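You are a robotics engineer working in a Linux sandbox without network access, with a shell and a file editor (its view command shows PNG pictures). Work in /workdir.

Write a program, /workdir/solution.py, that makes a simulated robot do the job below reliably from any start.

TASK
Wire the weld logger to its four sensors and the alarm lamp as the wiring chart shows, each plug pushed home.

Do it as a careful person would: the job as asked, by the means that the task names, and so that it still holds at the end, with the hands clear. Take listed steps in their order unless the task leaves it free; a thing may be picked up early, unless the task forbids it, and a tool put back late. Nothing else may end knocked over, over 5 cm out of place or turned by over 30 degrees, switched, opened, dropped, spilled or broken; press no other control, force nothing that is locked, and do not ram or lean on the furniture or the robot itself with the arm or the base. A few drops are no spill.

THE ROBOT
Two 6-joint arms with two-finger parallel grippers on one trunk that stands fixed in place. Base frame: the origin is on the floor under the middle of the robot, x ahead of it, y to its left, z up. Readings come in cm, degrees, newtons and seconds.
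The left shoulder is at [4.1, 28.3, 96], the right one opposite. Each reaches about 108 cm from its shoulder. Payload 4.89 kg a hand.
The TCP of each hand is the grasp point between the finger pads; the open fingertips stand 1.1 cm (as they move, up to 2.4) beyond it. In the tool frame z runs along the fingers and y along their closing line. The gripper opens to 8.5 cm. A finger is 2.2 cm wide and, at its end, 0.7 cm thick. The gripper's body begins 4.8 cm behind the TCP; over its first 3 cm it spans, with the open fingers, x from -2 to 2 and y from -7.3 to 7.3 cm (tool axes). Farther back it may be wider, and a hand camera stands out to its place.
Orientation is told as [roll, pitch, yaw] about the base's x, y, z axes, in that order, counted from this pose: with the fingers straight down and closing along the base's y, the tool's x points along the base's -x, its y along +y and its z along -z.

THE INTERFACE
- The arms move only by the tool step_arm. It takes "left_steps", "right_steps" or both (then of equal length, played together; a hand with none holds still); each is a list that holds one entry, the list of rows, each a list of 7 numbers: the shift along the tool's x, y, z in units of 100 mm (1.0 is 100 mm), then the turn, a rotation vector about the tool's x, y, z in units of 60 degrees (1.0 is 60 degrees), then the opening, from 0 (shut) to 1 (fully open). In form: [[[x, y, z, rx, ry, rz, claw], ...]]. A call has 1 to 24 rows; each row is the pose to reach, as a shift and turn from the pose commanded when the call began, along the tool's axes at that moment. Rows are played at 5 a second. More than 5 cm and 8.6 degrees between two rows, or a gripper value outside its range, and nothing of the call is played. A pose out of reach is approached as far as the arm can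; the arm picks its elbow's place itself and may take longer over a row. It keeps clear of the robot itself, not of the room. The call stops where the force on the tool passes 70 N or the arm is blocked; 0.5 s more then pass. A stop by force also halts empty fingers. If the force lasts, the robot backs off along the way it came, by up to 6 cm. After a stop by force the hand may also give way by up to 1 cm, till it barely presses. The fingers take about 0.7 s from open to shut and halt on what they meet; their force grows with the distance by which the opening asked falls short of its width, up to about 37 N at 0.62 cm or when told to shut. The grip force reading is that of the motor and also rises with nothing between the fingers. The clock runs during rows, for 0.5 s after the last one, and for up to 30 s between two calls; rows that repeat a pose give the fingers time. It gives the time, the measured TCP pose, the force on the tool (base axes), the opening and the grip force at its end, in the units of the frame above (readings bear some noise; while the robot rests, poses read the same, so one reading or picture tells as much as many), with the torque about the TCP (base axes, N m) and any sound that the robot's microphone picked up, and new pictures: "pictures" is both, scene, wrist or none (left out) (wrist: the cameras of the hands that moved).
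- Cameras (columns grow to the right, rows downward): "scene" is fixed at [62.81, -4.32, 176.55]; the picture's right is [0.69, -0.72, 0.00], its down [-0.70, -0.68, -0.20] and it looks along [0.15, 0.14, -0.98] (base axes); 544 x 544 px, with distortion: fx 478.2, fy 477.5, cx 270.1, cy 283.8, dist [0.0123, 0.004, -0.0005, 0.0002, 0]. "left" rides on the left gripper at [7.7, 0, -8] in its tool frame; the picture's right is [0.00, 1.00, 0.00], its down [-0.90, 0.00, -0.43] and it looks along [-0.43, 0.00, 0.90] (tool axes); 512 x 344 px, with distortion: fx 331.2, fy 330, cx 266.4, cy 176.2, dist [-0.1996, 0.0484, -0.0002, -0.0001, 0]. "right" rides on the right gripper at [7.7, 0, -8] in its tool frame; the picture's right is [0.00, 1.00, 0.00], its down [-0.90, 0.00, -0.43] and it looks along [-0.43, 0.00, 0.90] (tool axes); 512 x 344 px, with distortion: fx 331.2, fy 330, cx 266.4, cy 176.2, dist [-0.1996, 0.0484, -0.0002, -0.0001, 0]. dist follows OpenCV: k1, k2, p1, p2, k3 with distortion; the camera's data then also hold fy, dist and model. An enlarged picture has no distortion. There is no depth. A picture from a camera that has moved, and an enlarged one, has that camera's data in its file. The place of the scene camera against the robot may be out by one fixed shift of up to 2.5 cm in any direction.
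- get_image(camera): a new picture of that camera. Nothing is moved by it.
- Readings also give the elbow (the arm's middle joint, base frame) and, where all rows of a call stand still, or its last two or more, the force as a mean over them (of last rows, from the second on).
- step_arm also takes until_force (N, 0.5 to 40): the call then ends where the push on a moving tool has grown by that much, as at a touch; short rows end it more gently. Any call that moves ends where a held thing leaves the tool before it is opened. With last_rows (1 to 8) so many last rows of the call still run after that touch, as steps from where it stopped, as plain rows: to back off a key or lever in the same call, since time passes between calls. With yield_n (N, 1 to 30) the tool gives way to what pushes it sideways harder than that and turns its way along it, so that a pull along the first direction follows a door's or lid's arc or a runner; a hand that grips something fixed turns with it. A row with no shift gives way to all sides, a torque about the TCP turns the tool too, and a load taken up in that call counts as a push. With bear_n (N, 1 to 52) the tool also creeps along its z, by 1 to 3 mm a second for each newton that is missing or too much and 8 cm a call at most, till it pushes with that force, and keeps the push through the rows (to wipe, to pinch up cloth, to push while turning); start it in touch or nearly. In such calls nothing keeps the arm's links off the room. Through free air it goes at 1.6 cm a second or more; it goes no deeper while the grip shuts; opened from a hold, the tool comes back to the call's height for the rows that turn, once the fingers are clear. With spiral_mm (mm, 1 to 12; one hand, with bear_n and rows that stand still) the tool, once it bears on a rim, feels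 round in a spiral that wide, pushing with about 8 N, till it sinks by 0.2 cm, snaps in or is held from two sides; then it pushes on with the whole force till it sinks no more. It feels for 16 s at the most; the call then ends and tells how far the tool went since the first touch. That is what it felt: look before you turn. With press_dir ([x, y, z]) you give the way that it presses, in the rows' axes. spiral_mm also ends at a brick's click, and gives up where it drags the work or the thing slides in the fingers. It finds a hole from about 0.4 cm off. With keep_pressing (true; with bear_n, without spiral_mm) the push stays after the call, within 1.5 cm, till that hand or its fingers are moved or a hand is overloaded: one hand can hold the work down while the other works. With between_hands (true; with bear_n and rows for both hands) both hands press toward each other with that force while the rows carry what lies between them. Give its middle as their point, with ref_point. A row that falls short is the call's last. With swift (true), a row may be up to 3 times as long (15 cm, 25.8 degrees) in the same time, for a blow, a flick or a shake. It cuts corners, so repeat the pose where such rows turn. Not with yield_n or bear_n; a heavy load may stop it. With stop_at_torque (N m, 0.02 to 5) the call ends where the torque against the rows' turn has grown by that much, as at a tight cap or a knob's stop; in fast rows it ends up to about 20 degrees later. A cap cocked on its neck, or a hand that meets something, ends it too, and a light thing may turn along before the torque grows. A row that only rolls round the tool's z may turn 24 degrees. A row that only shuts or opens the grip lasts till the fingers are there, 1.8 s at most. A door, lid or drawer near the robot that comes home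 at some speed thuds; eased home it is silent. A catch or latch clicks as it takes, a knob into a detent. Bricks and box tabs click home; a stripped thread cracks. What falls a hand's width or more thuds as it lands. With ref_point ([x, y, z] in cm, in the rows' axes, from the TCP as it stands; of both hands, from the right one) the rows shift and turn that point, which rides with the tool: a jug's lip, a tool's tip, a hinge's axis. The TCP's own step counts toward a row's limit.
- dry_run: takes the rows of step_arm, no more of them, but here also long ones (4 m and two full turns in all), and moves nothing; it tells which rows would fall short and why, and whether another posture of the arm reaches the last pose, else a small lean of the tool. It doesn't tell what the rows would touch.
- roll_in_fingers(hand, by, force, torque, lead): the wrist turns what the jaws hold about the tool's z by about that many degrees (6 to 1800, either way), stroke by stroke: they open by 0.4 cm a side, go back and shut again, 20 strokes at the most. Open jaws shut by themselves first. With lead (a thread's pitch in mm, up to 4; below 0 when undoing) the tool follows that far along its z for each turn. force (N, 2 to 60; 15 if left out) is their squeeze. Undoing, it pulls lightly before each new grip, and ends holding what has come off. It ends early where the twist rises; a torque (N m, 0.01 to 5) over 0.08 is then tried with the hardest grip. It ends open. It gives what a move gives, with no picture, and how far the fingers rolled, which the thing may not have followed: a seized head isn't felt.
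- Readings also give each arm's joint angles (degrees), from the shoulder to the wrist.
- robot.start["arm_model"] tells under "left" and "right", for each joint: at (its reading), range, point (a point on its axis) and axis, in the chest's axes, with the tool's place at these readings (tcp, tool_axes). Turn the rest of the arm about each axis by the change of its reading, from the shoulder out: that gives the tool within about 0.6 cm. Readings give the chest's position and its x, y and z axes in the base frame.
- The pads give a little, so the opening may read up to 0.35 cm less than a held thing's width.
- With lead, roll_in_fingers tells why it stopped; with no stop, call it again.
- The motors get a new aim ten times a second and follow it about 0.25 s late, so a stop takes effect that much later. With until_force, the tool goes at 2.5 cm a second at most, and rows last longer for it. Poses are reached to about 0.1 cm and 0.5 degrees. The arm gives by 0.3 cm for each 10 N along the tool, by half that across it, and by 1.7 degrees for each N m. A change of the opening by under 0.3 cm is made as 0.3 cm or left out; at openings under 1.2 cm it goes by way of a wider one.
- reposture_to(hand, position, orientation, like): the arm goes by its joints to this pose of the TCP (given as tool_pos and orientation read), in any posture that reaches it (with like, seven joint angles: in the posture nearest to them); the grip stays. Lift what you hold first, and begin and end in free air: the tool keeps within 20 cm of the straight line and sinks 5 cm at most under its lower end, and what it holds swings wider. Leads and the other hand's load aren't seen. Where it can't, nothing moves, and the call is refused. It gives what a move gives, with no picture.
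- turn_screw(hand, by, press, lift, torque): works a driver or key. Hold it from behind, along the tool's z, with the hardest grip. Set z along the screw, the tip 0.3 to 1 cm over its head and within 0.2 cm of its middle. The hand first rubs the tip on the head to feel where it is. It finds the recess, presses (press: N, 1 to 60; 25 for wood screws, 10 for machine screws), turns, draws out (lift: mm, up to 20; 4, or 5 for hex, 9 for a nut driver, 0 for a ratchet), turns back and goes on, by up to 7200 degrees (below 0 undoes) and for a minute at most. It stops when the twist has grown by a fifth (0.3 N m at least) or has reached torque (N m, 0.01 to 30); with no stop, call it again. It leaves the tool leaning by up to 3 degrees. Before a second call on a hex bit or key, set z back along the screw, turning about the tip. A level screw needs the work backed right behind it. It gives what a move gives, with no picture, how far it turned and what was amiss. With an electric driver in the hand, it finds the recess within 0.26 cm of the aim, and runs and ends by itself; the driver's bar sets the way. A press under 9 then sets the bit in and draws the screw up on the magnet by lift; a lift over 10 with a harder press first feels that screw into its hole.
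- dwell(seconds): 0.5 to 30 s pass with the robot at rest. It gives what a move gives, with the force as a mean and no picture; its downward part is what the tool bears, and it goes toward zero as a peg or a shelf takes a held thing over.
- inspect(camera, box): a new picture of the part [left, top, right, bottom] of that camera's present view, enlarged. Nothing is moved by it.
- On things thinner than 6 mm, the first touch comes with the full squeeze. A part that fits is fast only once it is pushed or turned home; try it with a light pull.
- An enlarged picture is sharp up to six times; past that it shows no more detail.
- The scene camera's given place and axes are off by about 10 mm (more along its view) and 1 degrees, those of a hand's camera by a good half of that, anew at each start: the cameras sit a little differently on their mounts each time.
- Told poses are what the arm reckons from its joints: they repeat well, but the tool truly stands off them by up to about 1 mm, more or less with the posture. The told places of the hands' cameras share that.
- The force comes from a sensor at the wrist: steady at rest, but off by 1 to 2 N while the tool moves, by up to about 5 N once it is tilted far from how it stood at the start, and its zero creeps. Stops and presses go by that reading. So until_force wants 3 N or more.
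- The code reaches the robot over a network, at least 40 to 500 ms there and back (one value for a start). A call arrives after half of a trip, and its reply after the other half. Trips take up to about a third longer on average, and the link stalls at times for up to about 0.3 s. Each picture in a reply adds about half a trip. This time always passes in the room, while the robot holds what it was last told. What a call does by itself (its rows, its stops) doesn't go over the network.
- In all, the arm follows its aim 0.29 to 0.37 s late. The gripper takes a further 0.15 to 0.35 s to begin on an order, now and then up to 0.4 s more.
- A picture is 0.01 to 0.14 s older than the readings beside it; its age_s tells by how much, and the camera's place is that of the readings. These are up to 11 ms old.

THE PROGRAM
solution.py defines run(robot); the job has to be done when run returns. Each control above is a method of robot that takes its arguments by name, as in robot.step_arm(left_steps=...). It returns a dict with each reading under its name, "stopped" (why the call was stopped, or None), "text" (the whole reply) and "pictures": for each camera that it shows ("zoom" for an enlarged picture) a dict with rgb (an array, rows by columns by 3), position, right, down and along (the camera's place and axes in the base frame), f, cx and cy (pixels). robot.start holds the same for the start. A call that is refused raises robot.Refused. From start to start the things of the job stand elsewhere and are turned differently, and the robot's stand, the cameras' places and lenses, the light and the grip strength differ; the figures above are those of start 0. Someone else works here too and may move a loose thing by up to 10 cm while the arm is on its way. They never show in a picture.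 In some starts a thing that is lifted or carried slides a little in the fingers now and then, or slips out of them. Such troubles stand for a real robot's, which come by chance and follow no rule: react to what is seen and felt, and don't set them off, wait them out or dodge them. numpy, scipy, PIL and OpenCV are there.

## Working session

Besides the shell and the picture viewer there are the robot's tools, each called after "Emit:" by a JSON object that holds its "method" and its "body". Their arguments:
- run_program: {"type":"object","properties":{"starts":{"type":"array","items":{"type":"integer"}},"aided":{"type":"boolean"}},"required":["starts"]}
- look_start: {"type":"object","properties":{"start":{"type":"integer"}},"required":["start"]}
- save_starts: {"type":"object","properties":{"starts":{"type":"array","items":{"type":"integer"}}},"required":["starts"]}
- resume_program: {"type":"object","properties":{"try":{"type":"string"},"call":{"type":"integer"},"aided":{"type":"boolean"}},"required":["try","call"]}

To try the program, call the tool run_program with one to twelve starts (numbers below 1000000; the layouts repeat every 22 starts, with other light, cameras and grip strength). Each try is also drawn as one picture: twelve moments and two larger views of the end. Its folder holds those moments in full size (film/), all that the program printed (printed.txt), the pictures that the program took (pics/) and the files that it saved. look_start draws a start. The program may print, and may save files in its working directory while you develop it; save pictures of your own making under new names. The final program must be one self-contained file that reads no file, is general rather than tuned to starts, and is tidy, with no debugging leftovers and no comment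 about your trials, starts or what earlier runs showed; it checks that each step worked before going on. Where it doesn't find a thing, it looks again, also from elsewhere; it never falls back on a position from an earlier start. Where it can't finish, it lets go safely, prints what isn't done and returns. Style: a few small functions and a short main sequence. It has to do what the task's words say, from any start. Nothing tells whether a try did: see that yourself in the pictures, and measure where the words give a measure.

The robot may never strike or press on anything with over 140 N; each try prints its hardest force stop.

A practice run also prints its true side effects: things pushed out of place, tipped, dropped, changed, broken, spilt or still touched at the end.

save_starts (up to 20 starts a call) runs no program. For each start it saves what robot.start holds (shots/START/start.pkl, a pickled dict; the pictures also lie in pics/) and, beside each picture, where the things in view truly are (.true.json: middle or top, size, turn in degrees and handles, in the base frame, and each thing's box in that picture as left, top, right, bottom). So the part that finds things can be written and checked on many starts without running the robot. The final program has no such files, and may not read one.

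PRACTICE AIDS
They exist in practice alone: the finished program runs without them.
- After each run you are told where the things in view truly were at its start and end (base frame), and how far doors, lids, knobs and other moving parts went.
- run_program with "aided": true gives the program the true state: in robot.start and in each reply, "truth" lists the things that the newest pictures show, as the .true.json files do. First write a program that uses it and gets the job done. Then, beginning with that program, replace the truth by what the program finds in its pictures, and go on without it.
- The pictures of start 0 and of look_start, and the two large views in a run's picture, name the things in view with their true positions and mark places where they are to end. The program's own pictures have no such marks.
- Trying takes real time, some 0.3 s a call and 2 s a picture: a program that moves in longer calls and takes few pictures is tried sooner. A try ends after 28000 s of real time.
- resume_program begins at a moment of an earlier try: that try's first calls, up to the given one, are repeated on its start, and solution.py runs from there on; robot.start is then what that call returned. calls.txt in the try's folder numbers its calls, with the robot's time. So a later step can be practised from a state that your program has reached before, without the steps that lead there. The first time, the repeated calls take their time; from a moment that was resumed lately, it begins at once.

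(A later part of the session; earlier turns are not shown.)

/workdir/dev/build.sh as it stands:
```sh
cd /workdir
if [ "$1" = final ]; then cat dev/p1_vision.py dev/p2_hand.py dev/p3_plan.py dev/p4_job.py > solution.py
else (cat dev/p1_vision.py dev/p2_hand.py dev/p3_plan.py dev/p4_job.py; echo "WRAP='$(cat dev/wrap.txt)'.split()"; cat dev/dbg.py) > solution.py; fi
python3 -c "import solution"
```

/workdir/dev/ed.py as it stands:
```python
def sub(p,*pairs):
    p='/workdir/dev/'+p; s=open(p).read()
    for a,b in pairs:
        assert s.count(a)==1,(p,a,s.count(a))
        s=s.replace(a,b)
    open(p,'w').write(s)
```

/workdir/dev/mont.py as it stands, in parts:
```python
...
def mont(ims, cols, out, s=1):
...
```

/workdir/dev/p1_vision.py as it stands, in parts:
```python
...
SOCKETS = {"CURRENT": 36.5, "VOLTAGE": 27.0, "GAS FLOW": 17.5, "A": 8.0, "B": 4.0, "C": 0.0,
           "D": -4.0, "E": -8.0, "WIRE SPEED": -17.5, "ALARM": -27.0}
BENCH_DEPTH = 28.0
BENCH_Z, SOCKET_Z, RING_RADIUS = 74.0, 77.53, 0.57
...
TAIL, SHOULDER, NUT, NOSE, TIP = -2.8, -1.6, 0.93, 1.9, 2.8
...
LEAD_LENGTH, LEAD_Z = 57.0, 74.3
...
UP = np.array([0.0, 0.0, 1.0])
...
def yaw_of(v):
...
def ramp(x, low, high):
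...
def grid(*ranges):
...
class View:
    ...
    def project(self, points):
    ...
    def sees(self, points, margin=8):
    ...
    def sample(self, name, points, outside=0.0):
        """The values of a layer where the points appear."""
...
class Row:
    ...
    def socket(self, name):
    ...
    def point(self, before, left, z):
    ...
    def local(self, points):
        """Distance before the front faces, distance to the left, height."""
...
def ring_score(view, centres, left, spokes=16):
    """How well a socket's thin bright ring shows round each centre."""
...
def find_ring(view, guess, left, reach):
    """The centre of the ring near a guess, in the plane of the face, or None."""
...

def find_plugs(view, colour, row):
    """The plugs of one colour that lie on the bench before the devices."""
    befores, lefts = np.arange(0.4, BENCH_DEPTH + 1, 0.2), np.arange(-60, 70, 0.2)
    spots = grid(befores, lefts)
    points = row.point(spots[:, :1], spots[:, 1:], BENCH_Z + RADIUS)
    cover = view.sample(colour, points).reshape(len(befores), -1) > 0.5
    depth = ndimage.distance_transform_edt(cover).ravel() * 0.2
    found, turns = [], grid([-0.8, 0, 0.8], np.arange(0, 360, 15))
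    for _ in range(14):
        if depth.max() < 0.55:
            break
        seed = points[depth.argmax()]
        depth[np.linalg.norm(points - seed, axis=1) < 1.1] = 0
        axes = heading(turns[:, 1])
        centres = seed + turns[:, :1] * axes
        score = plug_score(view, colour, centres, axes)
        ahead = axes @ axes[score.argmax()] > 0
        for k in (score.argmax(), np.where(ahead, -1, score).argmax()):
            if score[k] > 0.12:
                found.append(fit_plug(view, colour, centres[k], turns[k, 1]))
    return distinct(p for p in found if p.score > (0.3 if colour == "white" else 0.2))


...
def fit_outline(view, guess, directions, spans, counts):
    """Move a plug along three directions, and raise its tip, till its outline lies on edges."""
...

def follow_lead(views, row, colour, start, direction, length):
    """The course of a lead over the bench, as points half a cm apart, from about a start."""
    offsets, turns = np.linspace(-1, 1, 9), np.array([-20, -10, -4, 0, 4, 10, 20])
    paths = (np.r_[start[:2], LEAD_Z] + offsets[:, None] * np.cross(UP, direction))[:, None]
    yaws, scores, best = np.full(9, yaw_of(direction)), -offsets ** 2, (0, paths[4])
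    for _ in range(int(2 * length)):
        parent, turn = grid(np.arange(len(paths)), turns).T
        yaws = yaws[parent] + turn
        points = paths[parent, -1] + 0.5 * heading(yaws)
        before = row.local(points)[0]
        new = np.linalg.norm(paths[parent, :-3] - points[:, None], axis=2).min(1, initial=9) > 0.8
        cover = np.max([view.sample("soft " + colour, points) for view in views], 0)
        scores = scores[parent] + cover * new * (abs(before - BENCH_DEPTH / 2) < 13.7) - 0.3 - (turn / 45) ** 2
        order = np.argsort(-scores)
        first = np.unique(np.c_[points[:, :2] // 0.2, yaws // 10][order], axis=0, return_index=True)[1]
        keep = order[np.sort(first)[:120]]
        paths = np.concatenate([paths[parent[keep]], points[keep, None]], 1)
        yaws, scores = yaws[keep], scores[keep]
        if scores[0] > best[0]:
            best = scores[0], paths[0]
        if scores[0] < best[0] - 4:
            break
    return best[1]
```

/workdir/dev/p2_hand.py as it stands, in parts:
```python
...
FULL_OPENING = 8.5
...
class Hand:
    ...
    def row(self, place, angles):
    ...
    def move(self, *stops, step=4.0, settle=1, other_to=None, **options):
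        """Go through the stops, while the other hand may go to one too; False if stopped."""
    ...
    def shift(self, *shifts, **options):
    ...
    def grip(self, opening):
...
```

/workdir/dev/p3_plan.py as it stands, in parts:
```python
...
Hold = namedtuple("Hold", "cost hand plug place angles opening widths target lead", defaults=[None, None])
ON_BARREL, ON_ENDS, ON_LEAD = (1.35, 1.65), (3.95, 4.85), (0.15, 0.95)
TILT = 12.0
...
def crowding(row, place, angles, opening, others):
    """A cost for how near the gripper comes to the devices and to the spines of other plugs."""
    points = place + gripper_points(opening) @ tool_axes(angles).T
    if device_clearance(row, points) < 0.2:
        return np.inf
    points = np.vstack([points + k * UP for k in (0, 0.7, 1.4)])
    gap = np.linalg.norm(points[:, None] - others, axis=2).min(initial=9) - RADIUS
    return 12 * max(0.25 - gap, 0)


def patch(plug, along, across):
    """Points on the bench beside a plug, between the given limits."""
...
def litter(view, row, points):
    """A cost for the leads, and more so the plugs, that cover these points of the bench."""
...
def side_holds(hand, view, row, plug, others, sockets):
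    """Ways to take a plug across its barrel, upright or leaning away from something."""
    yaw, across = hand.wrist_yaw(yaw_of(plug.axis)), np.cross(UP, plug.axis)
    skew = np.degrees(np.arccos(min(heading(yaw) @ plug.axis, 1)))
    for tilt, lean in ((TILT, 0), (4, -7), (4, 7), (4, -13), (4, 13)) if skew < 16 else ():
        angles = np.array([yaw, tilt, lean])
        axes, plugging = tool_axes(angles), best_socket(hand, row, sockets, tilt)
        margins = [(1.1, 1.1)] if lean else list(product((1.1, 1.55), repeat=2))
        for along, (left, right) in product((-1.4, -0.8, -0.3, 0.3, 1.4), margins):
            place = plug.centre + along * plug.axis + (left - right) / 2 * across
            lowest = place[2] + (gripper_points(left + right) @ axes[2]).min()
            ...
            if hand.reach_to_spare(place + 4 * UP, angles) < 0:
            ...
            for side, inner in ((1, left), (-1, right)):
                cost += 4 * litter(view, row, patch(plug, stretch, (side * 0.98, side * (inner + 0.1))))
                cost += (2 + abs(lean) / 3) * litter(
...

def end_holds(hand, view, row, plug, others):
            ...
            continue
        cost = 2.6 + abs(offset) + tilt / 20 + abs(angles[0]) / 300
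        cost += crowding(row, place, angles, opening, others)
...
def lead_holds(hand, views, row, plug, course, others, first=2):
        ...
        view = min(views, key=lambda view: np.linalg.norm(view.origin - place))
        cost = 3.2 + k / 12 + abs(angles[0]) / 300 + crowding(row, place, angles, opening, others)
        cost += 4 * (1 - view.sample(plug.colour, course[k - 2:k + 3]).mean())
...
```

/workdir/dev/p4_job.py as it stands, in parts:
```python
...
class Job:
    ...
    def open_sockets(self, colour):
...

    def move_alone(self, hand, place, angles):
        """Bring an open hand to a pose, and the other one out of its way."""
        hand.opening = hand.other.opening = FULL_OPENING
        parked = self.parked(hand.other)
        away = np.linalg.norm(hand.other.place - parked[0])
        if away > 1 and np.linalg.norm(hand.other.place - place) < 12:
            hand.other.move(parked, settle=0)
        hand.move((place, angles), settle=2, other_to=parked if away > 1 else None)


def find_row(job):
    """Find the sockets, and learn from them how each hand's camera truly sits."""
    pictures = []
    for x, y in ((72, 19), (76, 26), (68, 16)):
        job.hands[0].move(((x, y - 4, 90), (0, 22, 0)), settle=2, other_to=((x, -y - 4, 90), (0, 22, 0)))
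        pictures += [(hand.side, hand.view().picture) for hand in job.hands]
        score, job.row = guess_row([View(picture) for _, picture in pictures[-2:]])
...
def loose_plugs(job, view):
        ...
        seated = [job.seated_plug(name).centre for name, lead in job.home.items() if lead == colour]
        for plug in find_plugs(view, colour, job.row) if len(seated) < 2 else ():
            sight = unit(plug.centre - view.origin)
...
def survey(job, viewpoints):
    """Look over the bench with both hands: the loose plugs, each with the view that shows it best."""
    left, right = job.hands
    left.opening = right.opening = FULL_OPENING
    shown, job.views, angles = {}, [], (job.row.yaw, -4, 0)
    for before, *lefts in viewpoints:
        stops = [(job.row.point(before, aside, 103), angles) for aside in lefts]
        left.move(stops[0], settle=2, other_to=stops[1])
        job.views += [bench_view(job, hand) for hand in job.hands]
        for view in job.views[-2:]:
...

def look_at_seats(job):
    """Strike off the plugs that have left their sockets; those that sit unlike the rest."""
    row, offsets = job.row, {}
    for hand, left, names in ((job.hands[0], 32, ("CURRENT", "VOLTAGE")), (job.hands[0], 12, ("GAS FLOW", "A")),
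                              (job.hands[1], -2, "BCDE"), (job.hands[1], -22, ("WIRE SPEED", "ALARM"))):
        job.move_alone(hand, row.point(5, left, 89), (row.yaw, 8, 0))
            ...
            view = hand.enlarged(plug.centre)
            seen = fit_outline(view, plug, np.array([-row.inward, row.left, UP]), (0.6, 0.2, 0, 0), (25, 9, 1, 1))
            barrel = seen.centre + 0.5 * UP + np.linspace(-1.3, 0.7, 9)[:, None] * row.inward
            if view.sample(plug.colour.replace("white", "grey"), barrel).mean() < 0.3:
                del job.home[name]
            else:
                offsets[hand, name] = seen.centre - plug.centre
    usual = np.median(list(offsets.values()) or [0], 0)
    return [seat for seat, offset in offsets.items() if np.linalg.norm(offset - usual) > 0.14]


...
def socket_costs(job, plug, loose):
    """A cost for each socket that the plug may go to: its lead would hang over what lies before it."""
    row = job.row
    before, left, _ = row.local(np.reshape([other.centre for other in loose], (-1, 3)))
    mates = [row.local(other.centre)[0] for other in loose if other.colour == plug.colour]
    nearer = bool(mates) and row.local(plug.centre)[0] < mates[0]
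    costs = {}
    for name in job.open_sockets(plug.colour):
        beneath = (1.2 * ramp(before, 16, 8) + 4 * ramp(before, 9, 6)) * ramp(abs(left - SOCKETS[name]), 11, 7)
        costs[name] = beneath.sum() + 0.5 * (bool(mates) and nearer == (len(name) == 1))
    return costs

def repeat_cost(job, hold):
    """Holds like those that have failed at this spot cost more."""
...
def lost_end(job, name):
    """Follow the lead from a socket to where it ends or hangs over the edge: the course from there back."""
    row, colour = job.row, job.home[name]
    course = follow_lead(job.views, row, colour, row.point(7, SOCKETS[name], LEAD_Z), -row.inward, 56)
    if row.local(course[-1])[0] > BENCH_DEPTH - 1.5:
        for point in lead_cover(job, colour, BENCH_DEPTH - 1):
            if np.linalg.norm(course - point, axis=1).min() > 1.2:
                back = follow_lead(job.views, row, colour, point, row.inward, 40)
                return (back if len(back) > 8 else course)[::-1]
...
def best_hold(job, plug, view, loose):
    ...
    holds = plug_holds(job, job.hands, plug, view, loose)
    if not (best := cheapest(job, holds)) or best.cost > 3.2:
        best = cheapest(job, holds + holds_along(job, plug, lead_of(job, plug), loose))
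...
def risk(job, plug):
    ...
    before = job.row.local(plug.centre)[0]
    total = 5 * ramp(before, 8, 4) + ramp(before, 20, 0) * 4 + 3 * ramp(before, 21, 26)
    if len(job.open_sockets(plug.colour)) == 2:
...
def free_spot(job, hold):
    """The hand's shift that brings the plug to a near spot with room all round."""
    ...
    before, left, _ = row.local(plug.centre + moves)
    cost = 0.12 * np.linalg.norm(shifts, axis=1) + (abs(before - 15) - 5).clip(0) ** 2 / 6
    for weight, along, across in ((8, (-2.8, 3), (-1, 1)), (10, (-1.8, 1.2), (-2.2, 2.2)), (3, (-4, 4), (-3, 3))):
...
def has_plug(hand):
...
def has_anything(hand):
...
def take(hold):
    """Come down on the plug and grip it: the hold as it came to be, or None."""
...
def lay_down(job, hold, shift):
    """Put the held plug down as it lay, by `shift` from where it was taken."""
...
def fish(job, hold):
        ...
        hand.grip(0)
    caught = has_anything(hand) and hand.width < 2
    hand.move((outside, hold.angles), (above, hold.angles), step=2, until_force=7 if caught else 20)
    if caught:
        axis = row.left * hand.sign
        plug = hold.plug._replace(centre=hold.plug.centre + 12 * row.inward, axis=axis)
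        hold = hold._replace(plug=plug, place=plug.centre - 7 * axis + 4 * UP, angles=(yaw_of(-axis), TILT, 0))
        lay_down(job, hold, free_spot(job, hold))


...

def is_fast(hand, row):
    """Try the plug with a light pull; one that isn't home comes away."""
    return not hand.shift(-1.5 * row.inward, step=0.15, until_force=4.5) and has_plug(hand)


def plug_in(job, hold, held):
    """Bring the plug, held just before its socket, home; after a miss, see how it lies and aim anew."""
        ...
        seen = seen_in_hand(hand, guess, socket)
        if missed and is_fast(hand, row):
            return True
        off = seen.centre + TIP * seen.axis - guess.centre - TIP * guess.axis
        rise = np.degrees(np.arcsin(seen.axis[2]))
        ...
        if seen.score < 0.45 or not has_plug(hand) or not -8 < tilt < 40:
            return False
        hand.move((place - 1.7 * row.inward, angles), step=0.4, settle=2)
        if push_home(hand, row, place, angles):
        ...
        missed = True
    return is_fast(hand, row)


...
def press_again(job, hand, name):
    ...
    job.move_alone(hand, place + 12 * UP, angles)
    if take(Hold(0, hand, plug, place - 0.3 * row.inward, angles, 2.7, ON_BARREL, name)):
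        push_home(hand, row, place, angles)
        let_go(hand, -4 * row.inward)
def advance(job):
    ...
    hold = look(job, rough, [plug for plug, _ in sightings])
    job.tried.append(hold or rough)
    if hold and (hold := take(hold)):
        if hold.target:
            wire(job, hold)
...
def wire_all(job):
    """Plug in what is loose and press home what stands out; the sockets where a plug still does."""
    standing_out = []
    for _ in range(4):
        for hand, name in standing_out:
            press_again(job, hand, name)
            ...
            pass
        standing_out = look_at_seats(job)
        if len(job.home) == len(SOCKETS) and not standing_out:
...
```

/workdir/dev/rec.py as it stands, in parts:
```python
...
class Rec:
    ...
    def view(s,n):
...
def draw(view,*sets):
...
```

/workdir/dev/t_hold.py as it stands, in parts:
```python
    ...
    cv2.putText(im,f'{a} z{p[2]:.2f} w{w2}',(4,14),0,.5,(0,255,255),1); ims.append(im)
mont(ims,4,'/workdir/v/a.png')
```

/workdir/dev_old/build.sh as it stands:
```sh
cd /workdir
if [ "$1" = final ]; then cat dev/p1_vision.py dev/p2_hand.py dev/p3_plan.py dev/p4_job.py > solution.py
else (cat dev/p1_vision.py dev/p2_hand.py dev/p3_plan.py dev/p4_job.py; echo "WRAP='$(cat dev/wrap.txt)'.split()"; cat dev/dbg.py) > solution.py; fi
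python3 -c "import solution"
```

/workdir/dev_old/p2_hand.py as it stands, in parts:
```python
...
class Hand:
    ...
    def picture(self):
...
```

```bash
cd /workdir/dev; python3 - <<'E'
from ed import sub
sub('p1_vision.py',
('''    """The course of a lead over the bench, as points half a cm apart, from about a start."""
    offsets, turns = np.linspace(-1, 1, 9), np.array([-20, -10, -4, 0, 4, 10, 20])
''','''    """The course of a lead over the bench, as points half a cm apart, from about a start.

    Raised stretches show elsewhere in each view, so the nearest view counts as far as it goes."""
    views = sorted(views, key=lambda view: abs((view.origin - start) @ row.left))
    offsets, turns = np.linspace(-0.8, 0.8, 9), np.array([-20, -10, -4, 0, 4, 10, 20])
'''),
('''        cover = np.max([view.sample("soft " + colour, points) for view in views], 0)
''','''        cover = np.select([view.sees(points, 3) for view in views],
                          [view.sample("soft " + colour, points) for view in views])
'''),
('''def find_plugs(view, colour, row):
    """The plugs of one colour that lie on the bench before the devices."""''','''def find_plugs(view, colour, row, least):
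    """The plugs of one colour that lie on the bench before the devices and score at least so well."""'''),
('''p.score > (0.3 if colour == "white" else 0.2))''','p.score > least)'))
sub('p4_job.py',
('''        for plug in find_plugs(view, colour, job.row) if len(seated) < 2 else ():''','''        least = 0.33 if seated or colour == "white" else 0.22
        for plug in find_plugs(view, colour, job.row, least) if len(seated) < 2 else ():'''),
('''    course = follow_lead(job.views, row, colour, row.point(7, SOCKETS[name], LEAD_Z), -row.inward, 56)
''','''    tail = row.socket(name) + (TAIL - NOSE) * row.inward
    eye = min((view.origin for view in job.views), key=lambda eye: abs((eye - tail) @ row.left))
    start = eye + (tail - eye) * (eye[2] - LEAD_Z) / (eye[2] - SOCKET_Z)
    course = follow_lead(job.views, row, colour, start, -row.inward, LEAD_LENGTH + 8)
'''))
E
cd ..; sh dev/build.sh; cd dev; cat > t_trace.py <<'E'
from rec import *
ims=[]
for a in sys.argv[1:]:
    run,n,seat=a.split(':'); r=Rec(run); n=int(n); seat=seat.replace('_',' ')
    while r.by[n]['fn']!='survey': n-=1
    ns=[]
    while r.by[n]['fn']=='survey':
        if r.by[n]['r'].get('pictures'): ns.append(n)
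        n-=1
    job=r.job([seat]); job.views=[r.view(k) for k in ns]; c=S.lost_end(job,seat)
    v=min(job.views,key=lambda v:abs(v.origin[1]-job.row.socket(seat)[1])); im=draw(v,c[10:],c[:10]); cv2.putText(im,f'{a} {len(c)/2}',(4,14),0,.5,(0,255,255),1); ims.append(im)
mont(ims,3,'/workdir/v/a.png')
E
python3 t_trace.py 018_start55:184:VOLTAGE 018_start55:258:VOLTAGE 018_start55:398:VOLTAGE 018_start41:156:A 018_start41:172:A 018_start38:268:GAS_FLOW 018_start38:255:GAS_FLOW 016_start40:32:C 016_start40:118:A
cat > t_seat.py <<'E'
from rec import *
for run in sys.argv[1:]:
    r=Rec(run); out=[]
    for e in r.d['rec']:
        if e['fn']=='look_at_seats' and e['call']=='inspect':
            v=r.view(e['n']); name=min(S.SOCKETS,key=lambda n:np.linalg.norm(v.project(r.row.socket(n)-1.9*r.row.inward)-np.array(v.picture['rgb'].shape[1::-1])/2))
            st=np.arange(-.3,.31,.05); sc=S.ring_score(v,r.row.socket(name)+S.grid(st,st)@np.array([r.row.left,S.UP]),r.row.left,24).max()
            out.append(f'{name[:2]}{sc:.2f}')
    print(run,' '.join(out))
E
python3 t_seat.py 018_start55 018_start62 018_start38 018_start28 014_start4
```

```text
018_start55 CU-0.07 VO0.49 GA-0.08 A-0.14 B-0.12 C-0.10 D-0.09 E-0.06 WI-0.08 AL-0.06 CU-0.07 VO-0.05 GA-0.08 A-0.12 B-0.12 C-0.09 D-0.10 E-0.07 WI-0.07 AL-0.05
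018_start62 CU-0.09 VO-0.07 GA-0.06 A-0.12 B-0.12 C0.49 D-0.14 E-0.08 WI-0.06 AL-0.05 CU-0.09 VO-0.07 GA-0.07 A-0.12 B-0.13 C0.49 D-0.15 E-0.09 WI-0.06 AL-0.05
018_start38 CU-0.08 VO-0.05 GA-0.10 A-0.12 B-0.13 C-0.08 D-0.11 E-0.08 WI-0.07 AL-0.07
018_start28 CU-0.07 VO-0.05 GA-0.06 A-0.11 B-0.11 C-0.10 D-0.09 E-0.09 WI-0.07 AL-0.07 CU-0.07 VO-0.05 GA-0.07 A-0.10 B-0.12 C-0.13 D-0.09 E-0.09 WI-0.07 AL-0.06
014_start4 CU-0.09 VO-0.07 GA-0.04 A-0.10 B-0.15 C-0.10 D-0.14 E-0.07 WI-0.07 AL-0.05Traceback (most recent call last):
  File "/workdir/dev/t_trace.py", line 7, in <module>
    while r.by[n]['fn']=='survey':
          ~~~~^^^
KeyError: 250
```

View /workdir/v/a.png

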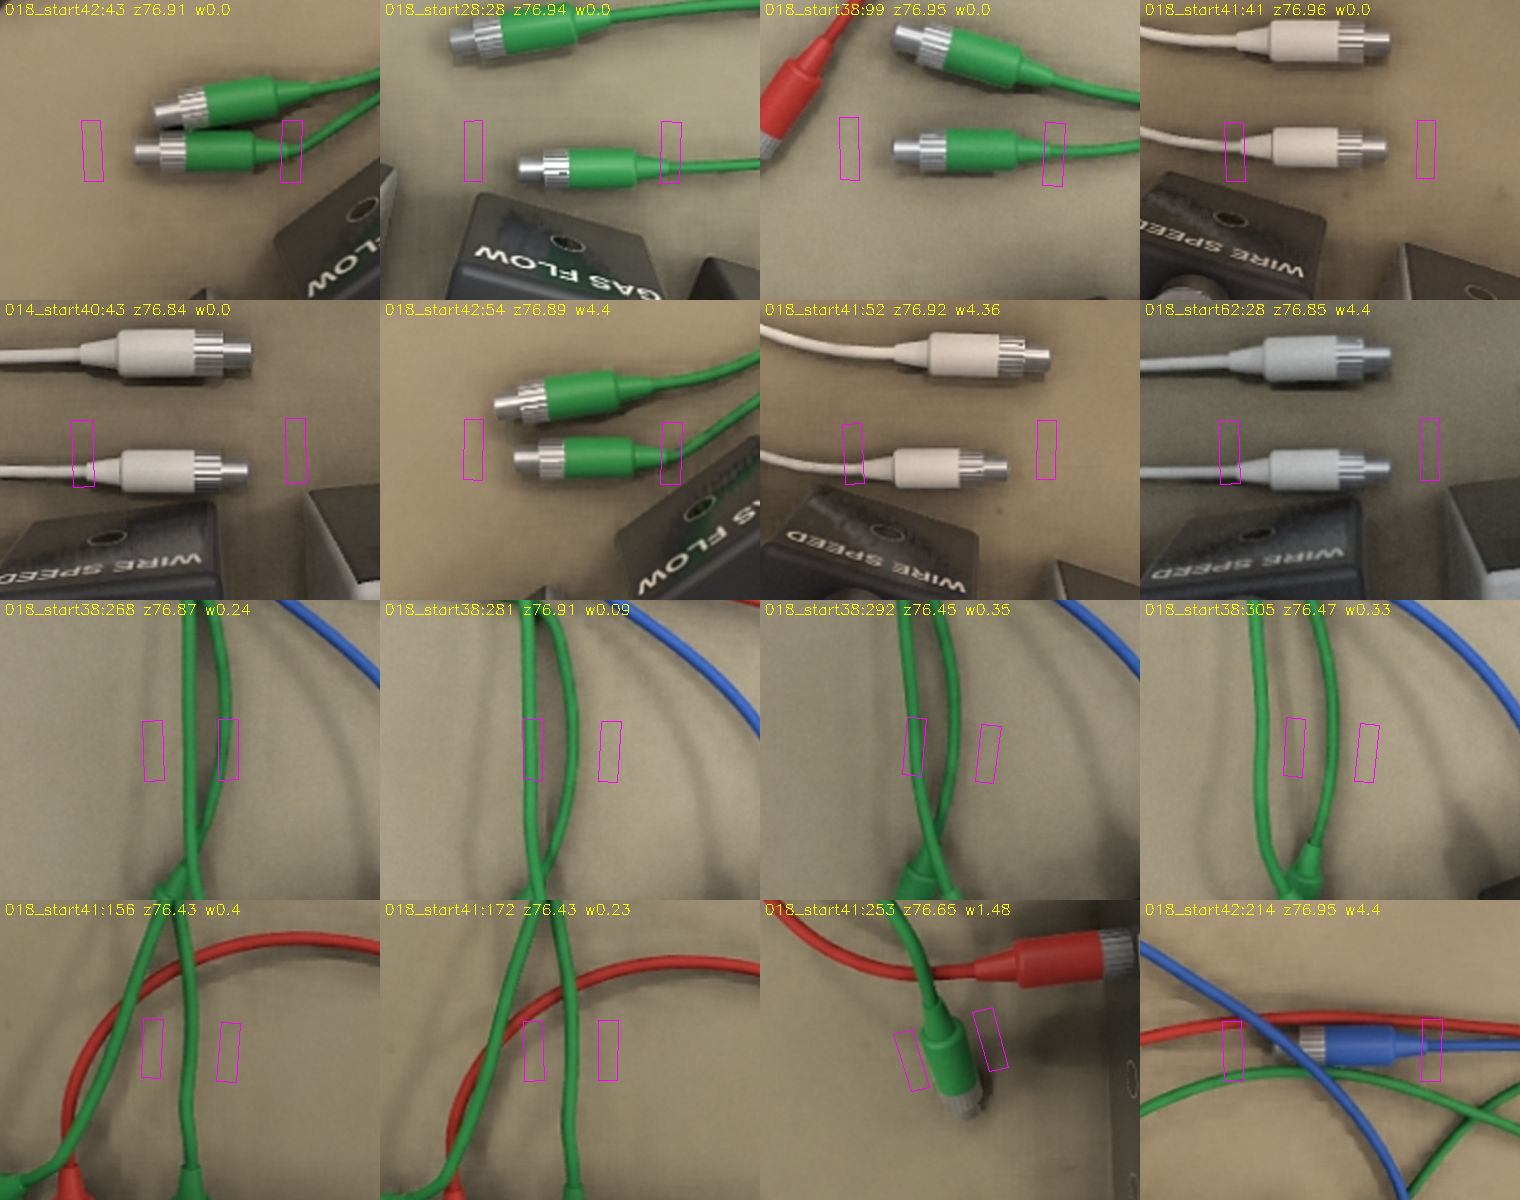

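```bash
cd /workdir/dev; sed -i "s/    while r.by\[n\]\['fn'\]=='survey':/    while n not in r.by or r.by[n]['fn']=='survey':/; s/        if r.by\[n\]\['r'\].get('pictures')/        if n in r.by and r.by[n]['r'].get('pictures')/" t_trace.py; python3 t_trace.py 018_start55:184:VOLTAGE 018_start55:258:VOLTAGE 018_start55:398:VOLTAGE 018_start41:156:A 018_start41:172:A 018_start38:268:GAS_FLOW 018_start38:255:GAS_FLOW 016_start40:32:C 016_start40:118:A; python3 - <<'E'
from rec import *
r=Rec('018_start55')
for n in range(246,254):
    if n in r.by:
        q=r.by[n]['r']; print(n,r.by[n]['fn'],r.by[n]['call'],q.get('left_tool_pos'),q.get('right_tool_pos'),q.get('right_orientation'),q.get('stopped'))
import glob
for f in sorted(glob.glob('/workdir/runs/01[4-8]*/rec.pkl')):
    r=Rec(f.split('/')[3]); print(f.split('/')[3],[(n,r.by[n+1]['fn']) for n in range(1,max(r.by)) if n not in r.by])
E
```

```text
246 look_at_plug step_arm [58.04, 27.62, 103.8] [66.07, 16.19, 90.73] [0.2, -0.1, 164.1] None
247 look_at_plug step_arm [57.99, 27.51, 104.01] [66.22, 16.21, 90.76] [-0.4, 0.0, 164.6] None
248 look_at_plug get_image None None None None
249 survey step_arm [62.22, 22.01, 103.73] [66.83, 12.06, 91.85] [-0.2, 0.4, 150.2] None
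251 survey dwell [62.19, 22.15, 103.73] [66.84, 12.06, 91.86] [-0.2, 0.4, 150.2] None
252 survey get_image None None None None
253 survey get_image None None None None
014_start33 []
014_start4 []
014_start40 []
015_start4 []
016_start40 []
017_start4 []
018_start28 []
018_start38 []
018_start41 []
018_start42 []
018_start55 [(230, 'survey'), (250, 'survey'), (277, 'survey')]
018_start62 []
```

View /workdir/v/a.png

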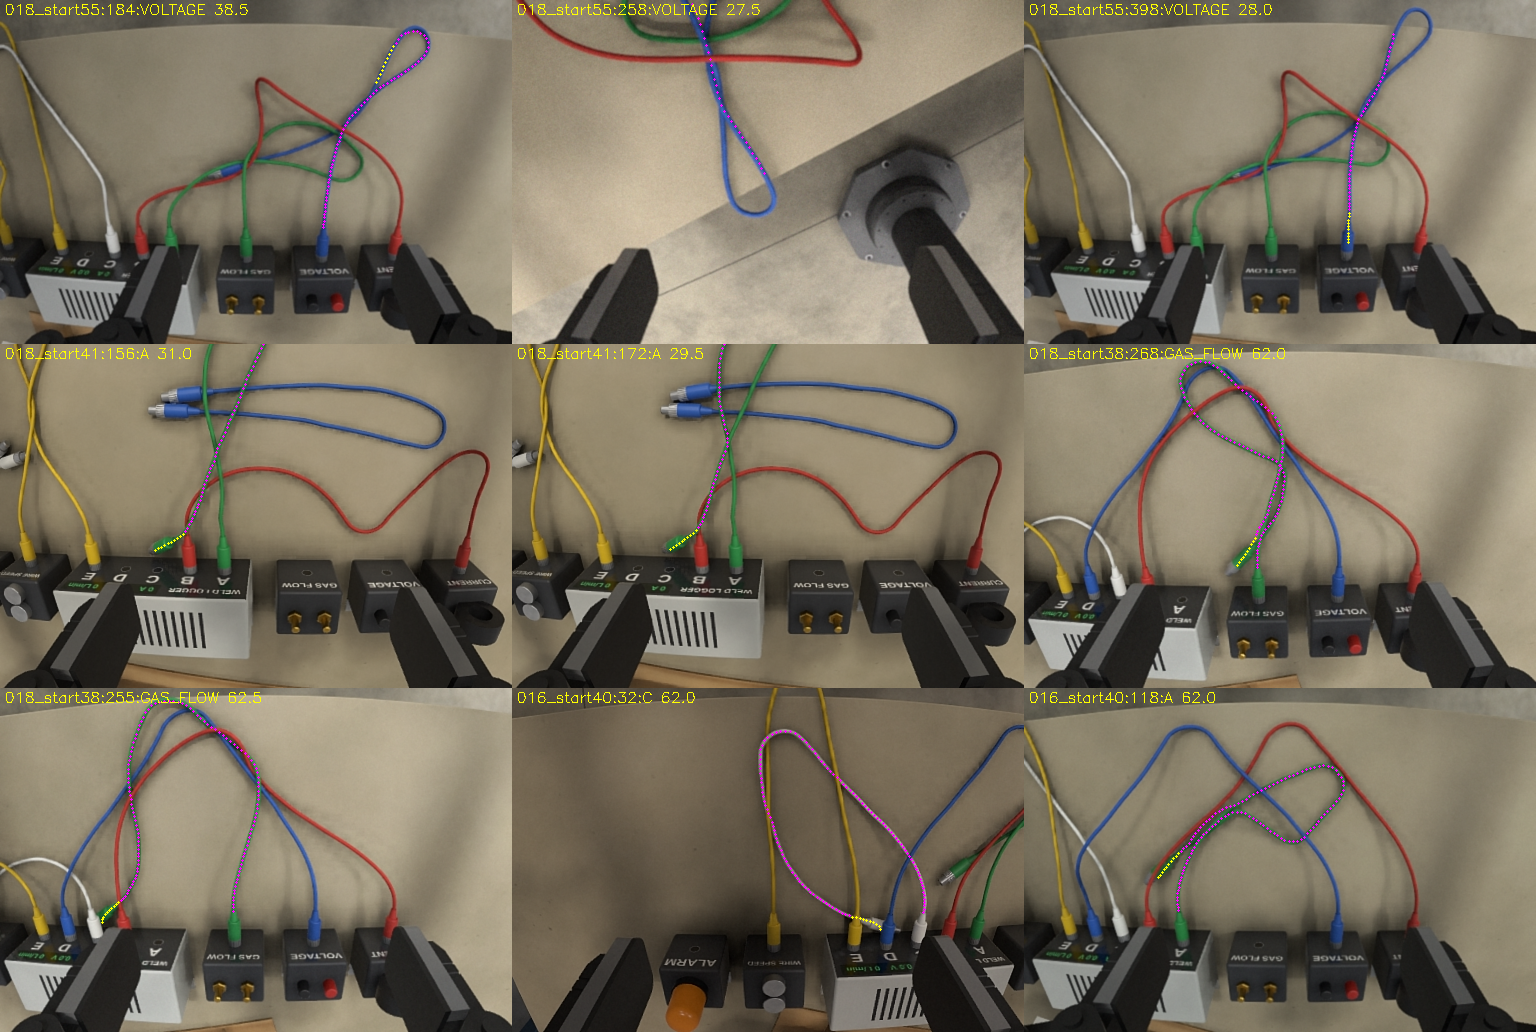

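```bash
cd /workdir/dev; python3 - <<'E'
from ed import sub
sub('p1_vision.py',
('def follow_lead(views, row, colour, start, direction, length):','def follow_lead(views, row, colour, start, direction, length, passed=np.zeros((0, 3))):'),
('''        new = np.linalg.norm(paths[parent, :-3] - points[:, None], axis=2).min(1, initial=9) > 0.8
''','''        gaps = [np.linalg.norm(old - points[:, None], axis=2) for old in (paths[parent, :-3], passed)]
        worth = np.where(np.hstack(gaps).min(1, initial=9) > 0.8, 1, 0.3) * (abs(before - BENCH_DEPTH / 2) < 13.7)
'''),
('''scores[parent] + cover * new * (abs(before - BENCH_DEPTH / 2) < 13.7) - 0.3 - (turn / 45) ** 2''','''scores[parent] + cover * worth - 0.3 - (turn / 45) ** 2'''),
('if scores[0] < best[0] - 4:','if scores[0] < best[0] - 5:'))
sub('p3_plan.py',
('return 12 * max(0.25 - gap, 0)','return 12 * max(0.17 - gap, 0)'),
('cost += 4 * litter(view, row, patch(plug, stretch, (side * 0.98','cost += 6 * litter(view, row, patch(plug, stretch, (side * 0.98'),
('cost = 2.6 + abs(offset)','cost = 3.4 + abs(offset)'),
('cost = 3.2 + k / 12','cost = 2.7 + k / 12'))
sub('p4_job.py',
('''    def move_alone(self, hand, place, angles):
        """Bring an open hand to a pose, and the other one out of its way."""
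        hand.opening = hand.other.opening = FULL_OPENING
        parked = self.parked(hand.other)
        away = np.linalg.norm(hand.other.place - parked[0])
        if away > 1 and np.linalg.norm(hand.other.place - place) < 12:
            hand.other.move(parked, settle=0)
        hand.move((place, angles), settle=2, other_to=parked if away > 1 else None)
''','''    def move_both(self, hand, stop, other_stop):
        """Bring both hands, open, to their stops; one that is in the other's way goes first."""
        hand.opening = hand.other.opening = FULL_OPENING
        for mover, goal, other_goal in ((hand.other, other_stop, stop), (hand, stop, other_stop)):
            if np.linalg.norm(mover.place - other_goal[0]) < 20:
                mover.move(goal, settle=0)
        hand.move(stop, settle=2, other_to=other_stop)

    def move_alone(self, hand, place, angles):
        self.move_both(hand, (place, angles), self.parked(hand.other))
'''),
('''        job.hands[0].move(((x, y - 4, 90), (0, 22, 0)), settle=2, other_to=((x, -y - 4, 90), (0, 22, 0)))
''','''        job.move_both(job.hands[0], *(((x, y * hand.sign - 4, 90), (0, 22, 0)) for hand in job.hands))
'''),
('''    left, right = job.hands
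    left.opening = right.opening = FULL_OPENING
    shown''','''    shown'''),
('''        stops = [(job.row.point(before, aside, 103), angles) for aside in lefts]
        left.move(stops[0], settle=2, other_to=stops[1])
''','''        job.move_both(job.hands[0], *((job.row.point(before, aside, 103), angles) for aside in lefts))
'''),
('point, row.inward, 40)','point, row.inward, 40, course)'),
('''    """A cost for each socket that the plug may go to: its lead would hang over what lies before it."""''',
'''    """A cost for each socket that the plug may go to.

    Its lead would hang over what lies before the socket, and drags its other end if it goes nose first."""'''),
('''    mates = [row.local(other.centre)[0] for other in loose if other.colour == plug.colour]
    nearer = bool(mates) and row.local(plug.centre)[0] < mates[0]
    costs = {}
    for name in job.open_sockets(plug.colour):
''','''    costs, names = {}, job.open_sockets(plug.colour)
    for name in names:
'''),
('''        costs[name] = beneath.sum() + 0.5 * (bool(mates) and nearer == (len(name) == 1))
''','''        forward = ((row.socket(name) - plug.centre) @ row.left) * (plug.axis @ row.left)
        costs[name] = beneath.sum() + (len(names) - 1) * 4 * ramp(forward, -5, 10)
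'''),
('best.cost > 3.2','best.cost > 2.8'),
('3 * ramp(before, 21, 26)','3 * ramp(before, 17, 26)'),
('(abs(before - 15) - 5).clip(0)','(abs(before - 14) - 4).clip(0)'),
('''    caught = has_anything(hand) and hand.width < 2
    hand.move((outside, hold.angles), (above, hold.angles), step=2, until_force=7 if caught else 20)
    if caught:
        axis = row.left * hand.sign
        plug = hold.plug._replace(centre=hold.plug.centre + 12 * row.inward, axis=axis)
        hold = hold._replace(plug=plug, place=plug.centre - 7 * axis + 4 * UP, angles=(yaw_of(-axis), TILT, 0))
        lay_down(job, hold, free_spot(job, hold))
''','''    if not ON_LEAD[0] < hand.width < ON_BARREL[1]:
        hand.grip(FULL_OPENING)
    axis = row.left * hand.sign
    angles = np.array([yaw_of(-axis), TILT, 0])
    hand.move((outside, hold.angles), (above, hold.angles), (above, angles), step=3)
    if hand.width < ON_BARREL[1]:
        plug = hold.plug._replace(centre=hold.plug.centre + 12 * row.inward, axis=axis)
        hold = hold._replace(plug=plug, place=plug.centre - 7 * axis + 4 * UP, angles=angles)
        lay_down(job, hold, free_spot(job, hold))
'''),
('''def is_fast(hand, row):
    """Try the plug with a light pull; one that isn't home comes away."""
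    return not hand.shift(-1.5 * row.inward, step=0.15, until_force=4.5) and has_plug(hand)


''',''),
('''        if missed and is_fast(hand, row):
            return True
''',''),
('''    return is_fast(hand, row)
''','''    return False
'''),
('''    if take(Hold(0, hand, plug, place - 0.3 * row.inward, angles, 2.7, ON_BARREL, name)):
''','''    if take(Hold(0, hand, plug, place - 0.3 * row.inward, angles, 2.7, ON_BARREL)):
'''),
('''    standing_out = []
    for _ in range(4):
''','''    standing_out = []
    for tolerance in (0.06, 0.12, 0.14, 0.14):
'''),
('standing_out = look_at_seats(job)','standing_out = look_at_seats(job, tolerance)'),
('''    left, right = job.hands
    left.move(job.parked(left), other_to=job.parked(right))
''','''    job.move_alone(job.hands[0], *job.parked(job.hands[0]))
'''),
('''def look_at_seats(job):
    """Strike off the plugs that have left their sockets; those that sit unlike the rest."""''',
'''def look_at_seats(job, tolerance):
    """Strike off the plugs that have left their sockets; those that stand out or askew."""'''),
('''            seen = fit_outline(view, plug, np.array([-row.inward, row.left, UP]), (0.6, 0.2, 0, 0), (25, 9, 1, 1))
            barrel = seen.centre + 0.5 * UP + np.linspace(-1.3, 0.7, 9)[:, None] * row.inward
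            if view.sample(plug.colour.replace("white", "grey"), barrel).mean() < 0.3:
                del job.home[name]
            else:
                offsets[hand, name] = seen.centre - plug.centre
    usual = np.median(list(offsets.values()) or [0], 0)
    return [seat for seat, offset in offsets.items() if np.linalg.norm(offset - usual) > 0.14]
''','''            seen = fit_outline(view, plug, ways, (0.6, 0.2, 0, 0), (25, 9, 1, 1))
            if seen.score < 0.3 or find_ring(view, row.socket(name), row.left, 0.3) is not None:
                del job.home[name]
            else:
                offsets[hand, name] = ways[:2] @ (seen.centre - plug.centre)
    usual_out, usual_aside = np.median(list(offsets.values()) or [(0, 0)], 0)
    return [seat for seat, (out, aside) in offsets.items()
            if max(out - usual_out, abs(aside - usual_aside)) > tolerance]
'''),
('''    row, offsets = job.row, {}
''','''    row, offsets = job.row, {}
    ways = np.array([-row.inward, row.left, UP])
'''),
('''    job.tried.append(hold or rough)
    if hold and (hold := take(hold)):
''','''    worse = hold and hold.cost > rough.cost + 2.5 and not repeat_cost(job, hold)
    job.tried.append(rough if worse else hold or rough)
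    if hold and not worse and (hold := take(hold)):
'''))
E
cd ..; sh dev/build.sh; cd dev; python3 t_trace.py 018_start55:184:VOLTAGE 018_start55:301:VOLTAGE 018_start55:398:VOLTAGE 018_start41:156:A 018_start38:268:GAS_FLOW 018_start28:215:VOLTAGE
```

```text
(no output)
```

View /workdir/v/a.png

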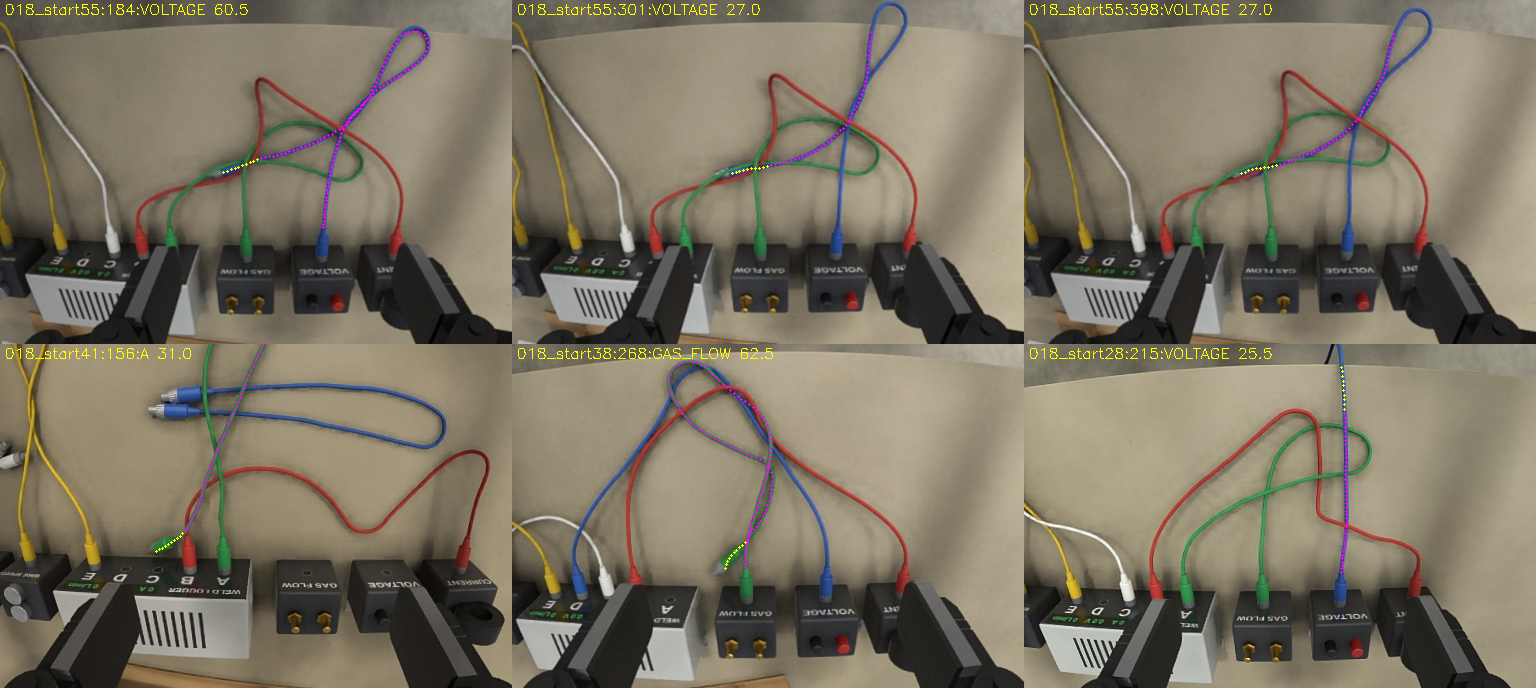

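```bash
cd /workdir; ls; ls dev; wc -l dev/p*.py solution.py; cat dev/build.sh
```

```text
dev
dev_old
pics
runs
shots
solution.py
start0
v
base.py
build.sh
cal0.py
cal1.py
cam.py
col0.py
col1.py
dbg.py
ed.py
ex1.py
ex2.py
ex3.py
ex4.py
ex5.py
ex6.py
ex7.py
ex8.py
kin.py
mont.py
p1_vision.py
p2_hand.py
p3_plan.py
p4_job.py
rec.py
res.sh
resume.py
show.py
sum.py
t_cal2.py
t_choose.py
t_det.py
t_drag.py
t_edge.py
t_hold.py
t_plan.py
t_seat.py
t_trace.py
wrap.txt
   377 dev/p1_vision.py
   112 dev/p2_hand.py
   140 dev/p3_plan.py
   496 dev/p4_job.py
  1186 solution.py
  2311 total
cd /workdir
if [ "$1" = final ]; then cat dev/p1_vision.py dev/p2_hand.py dev/p3_plan.py dev/p4_job.py > solution.py
else (cat dev/p1_vision.py dev/p2_hand.py dev/p3_plan.py dev/p4_job.py; echo "WRAP='$(cat dev/wrap.txt)'.split()"; cat dev/dbg.py) > solution.py; fi
python3 -c "import solution"
```

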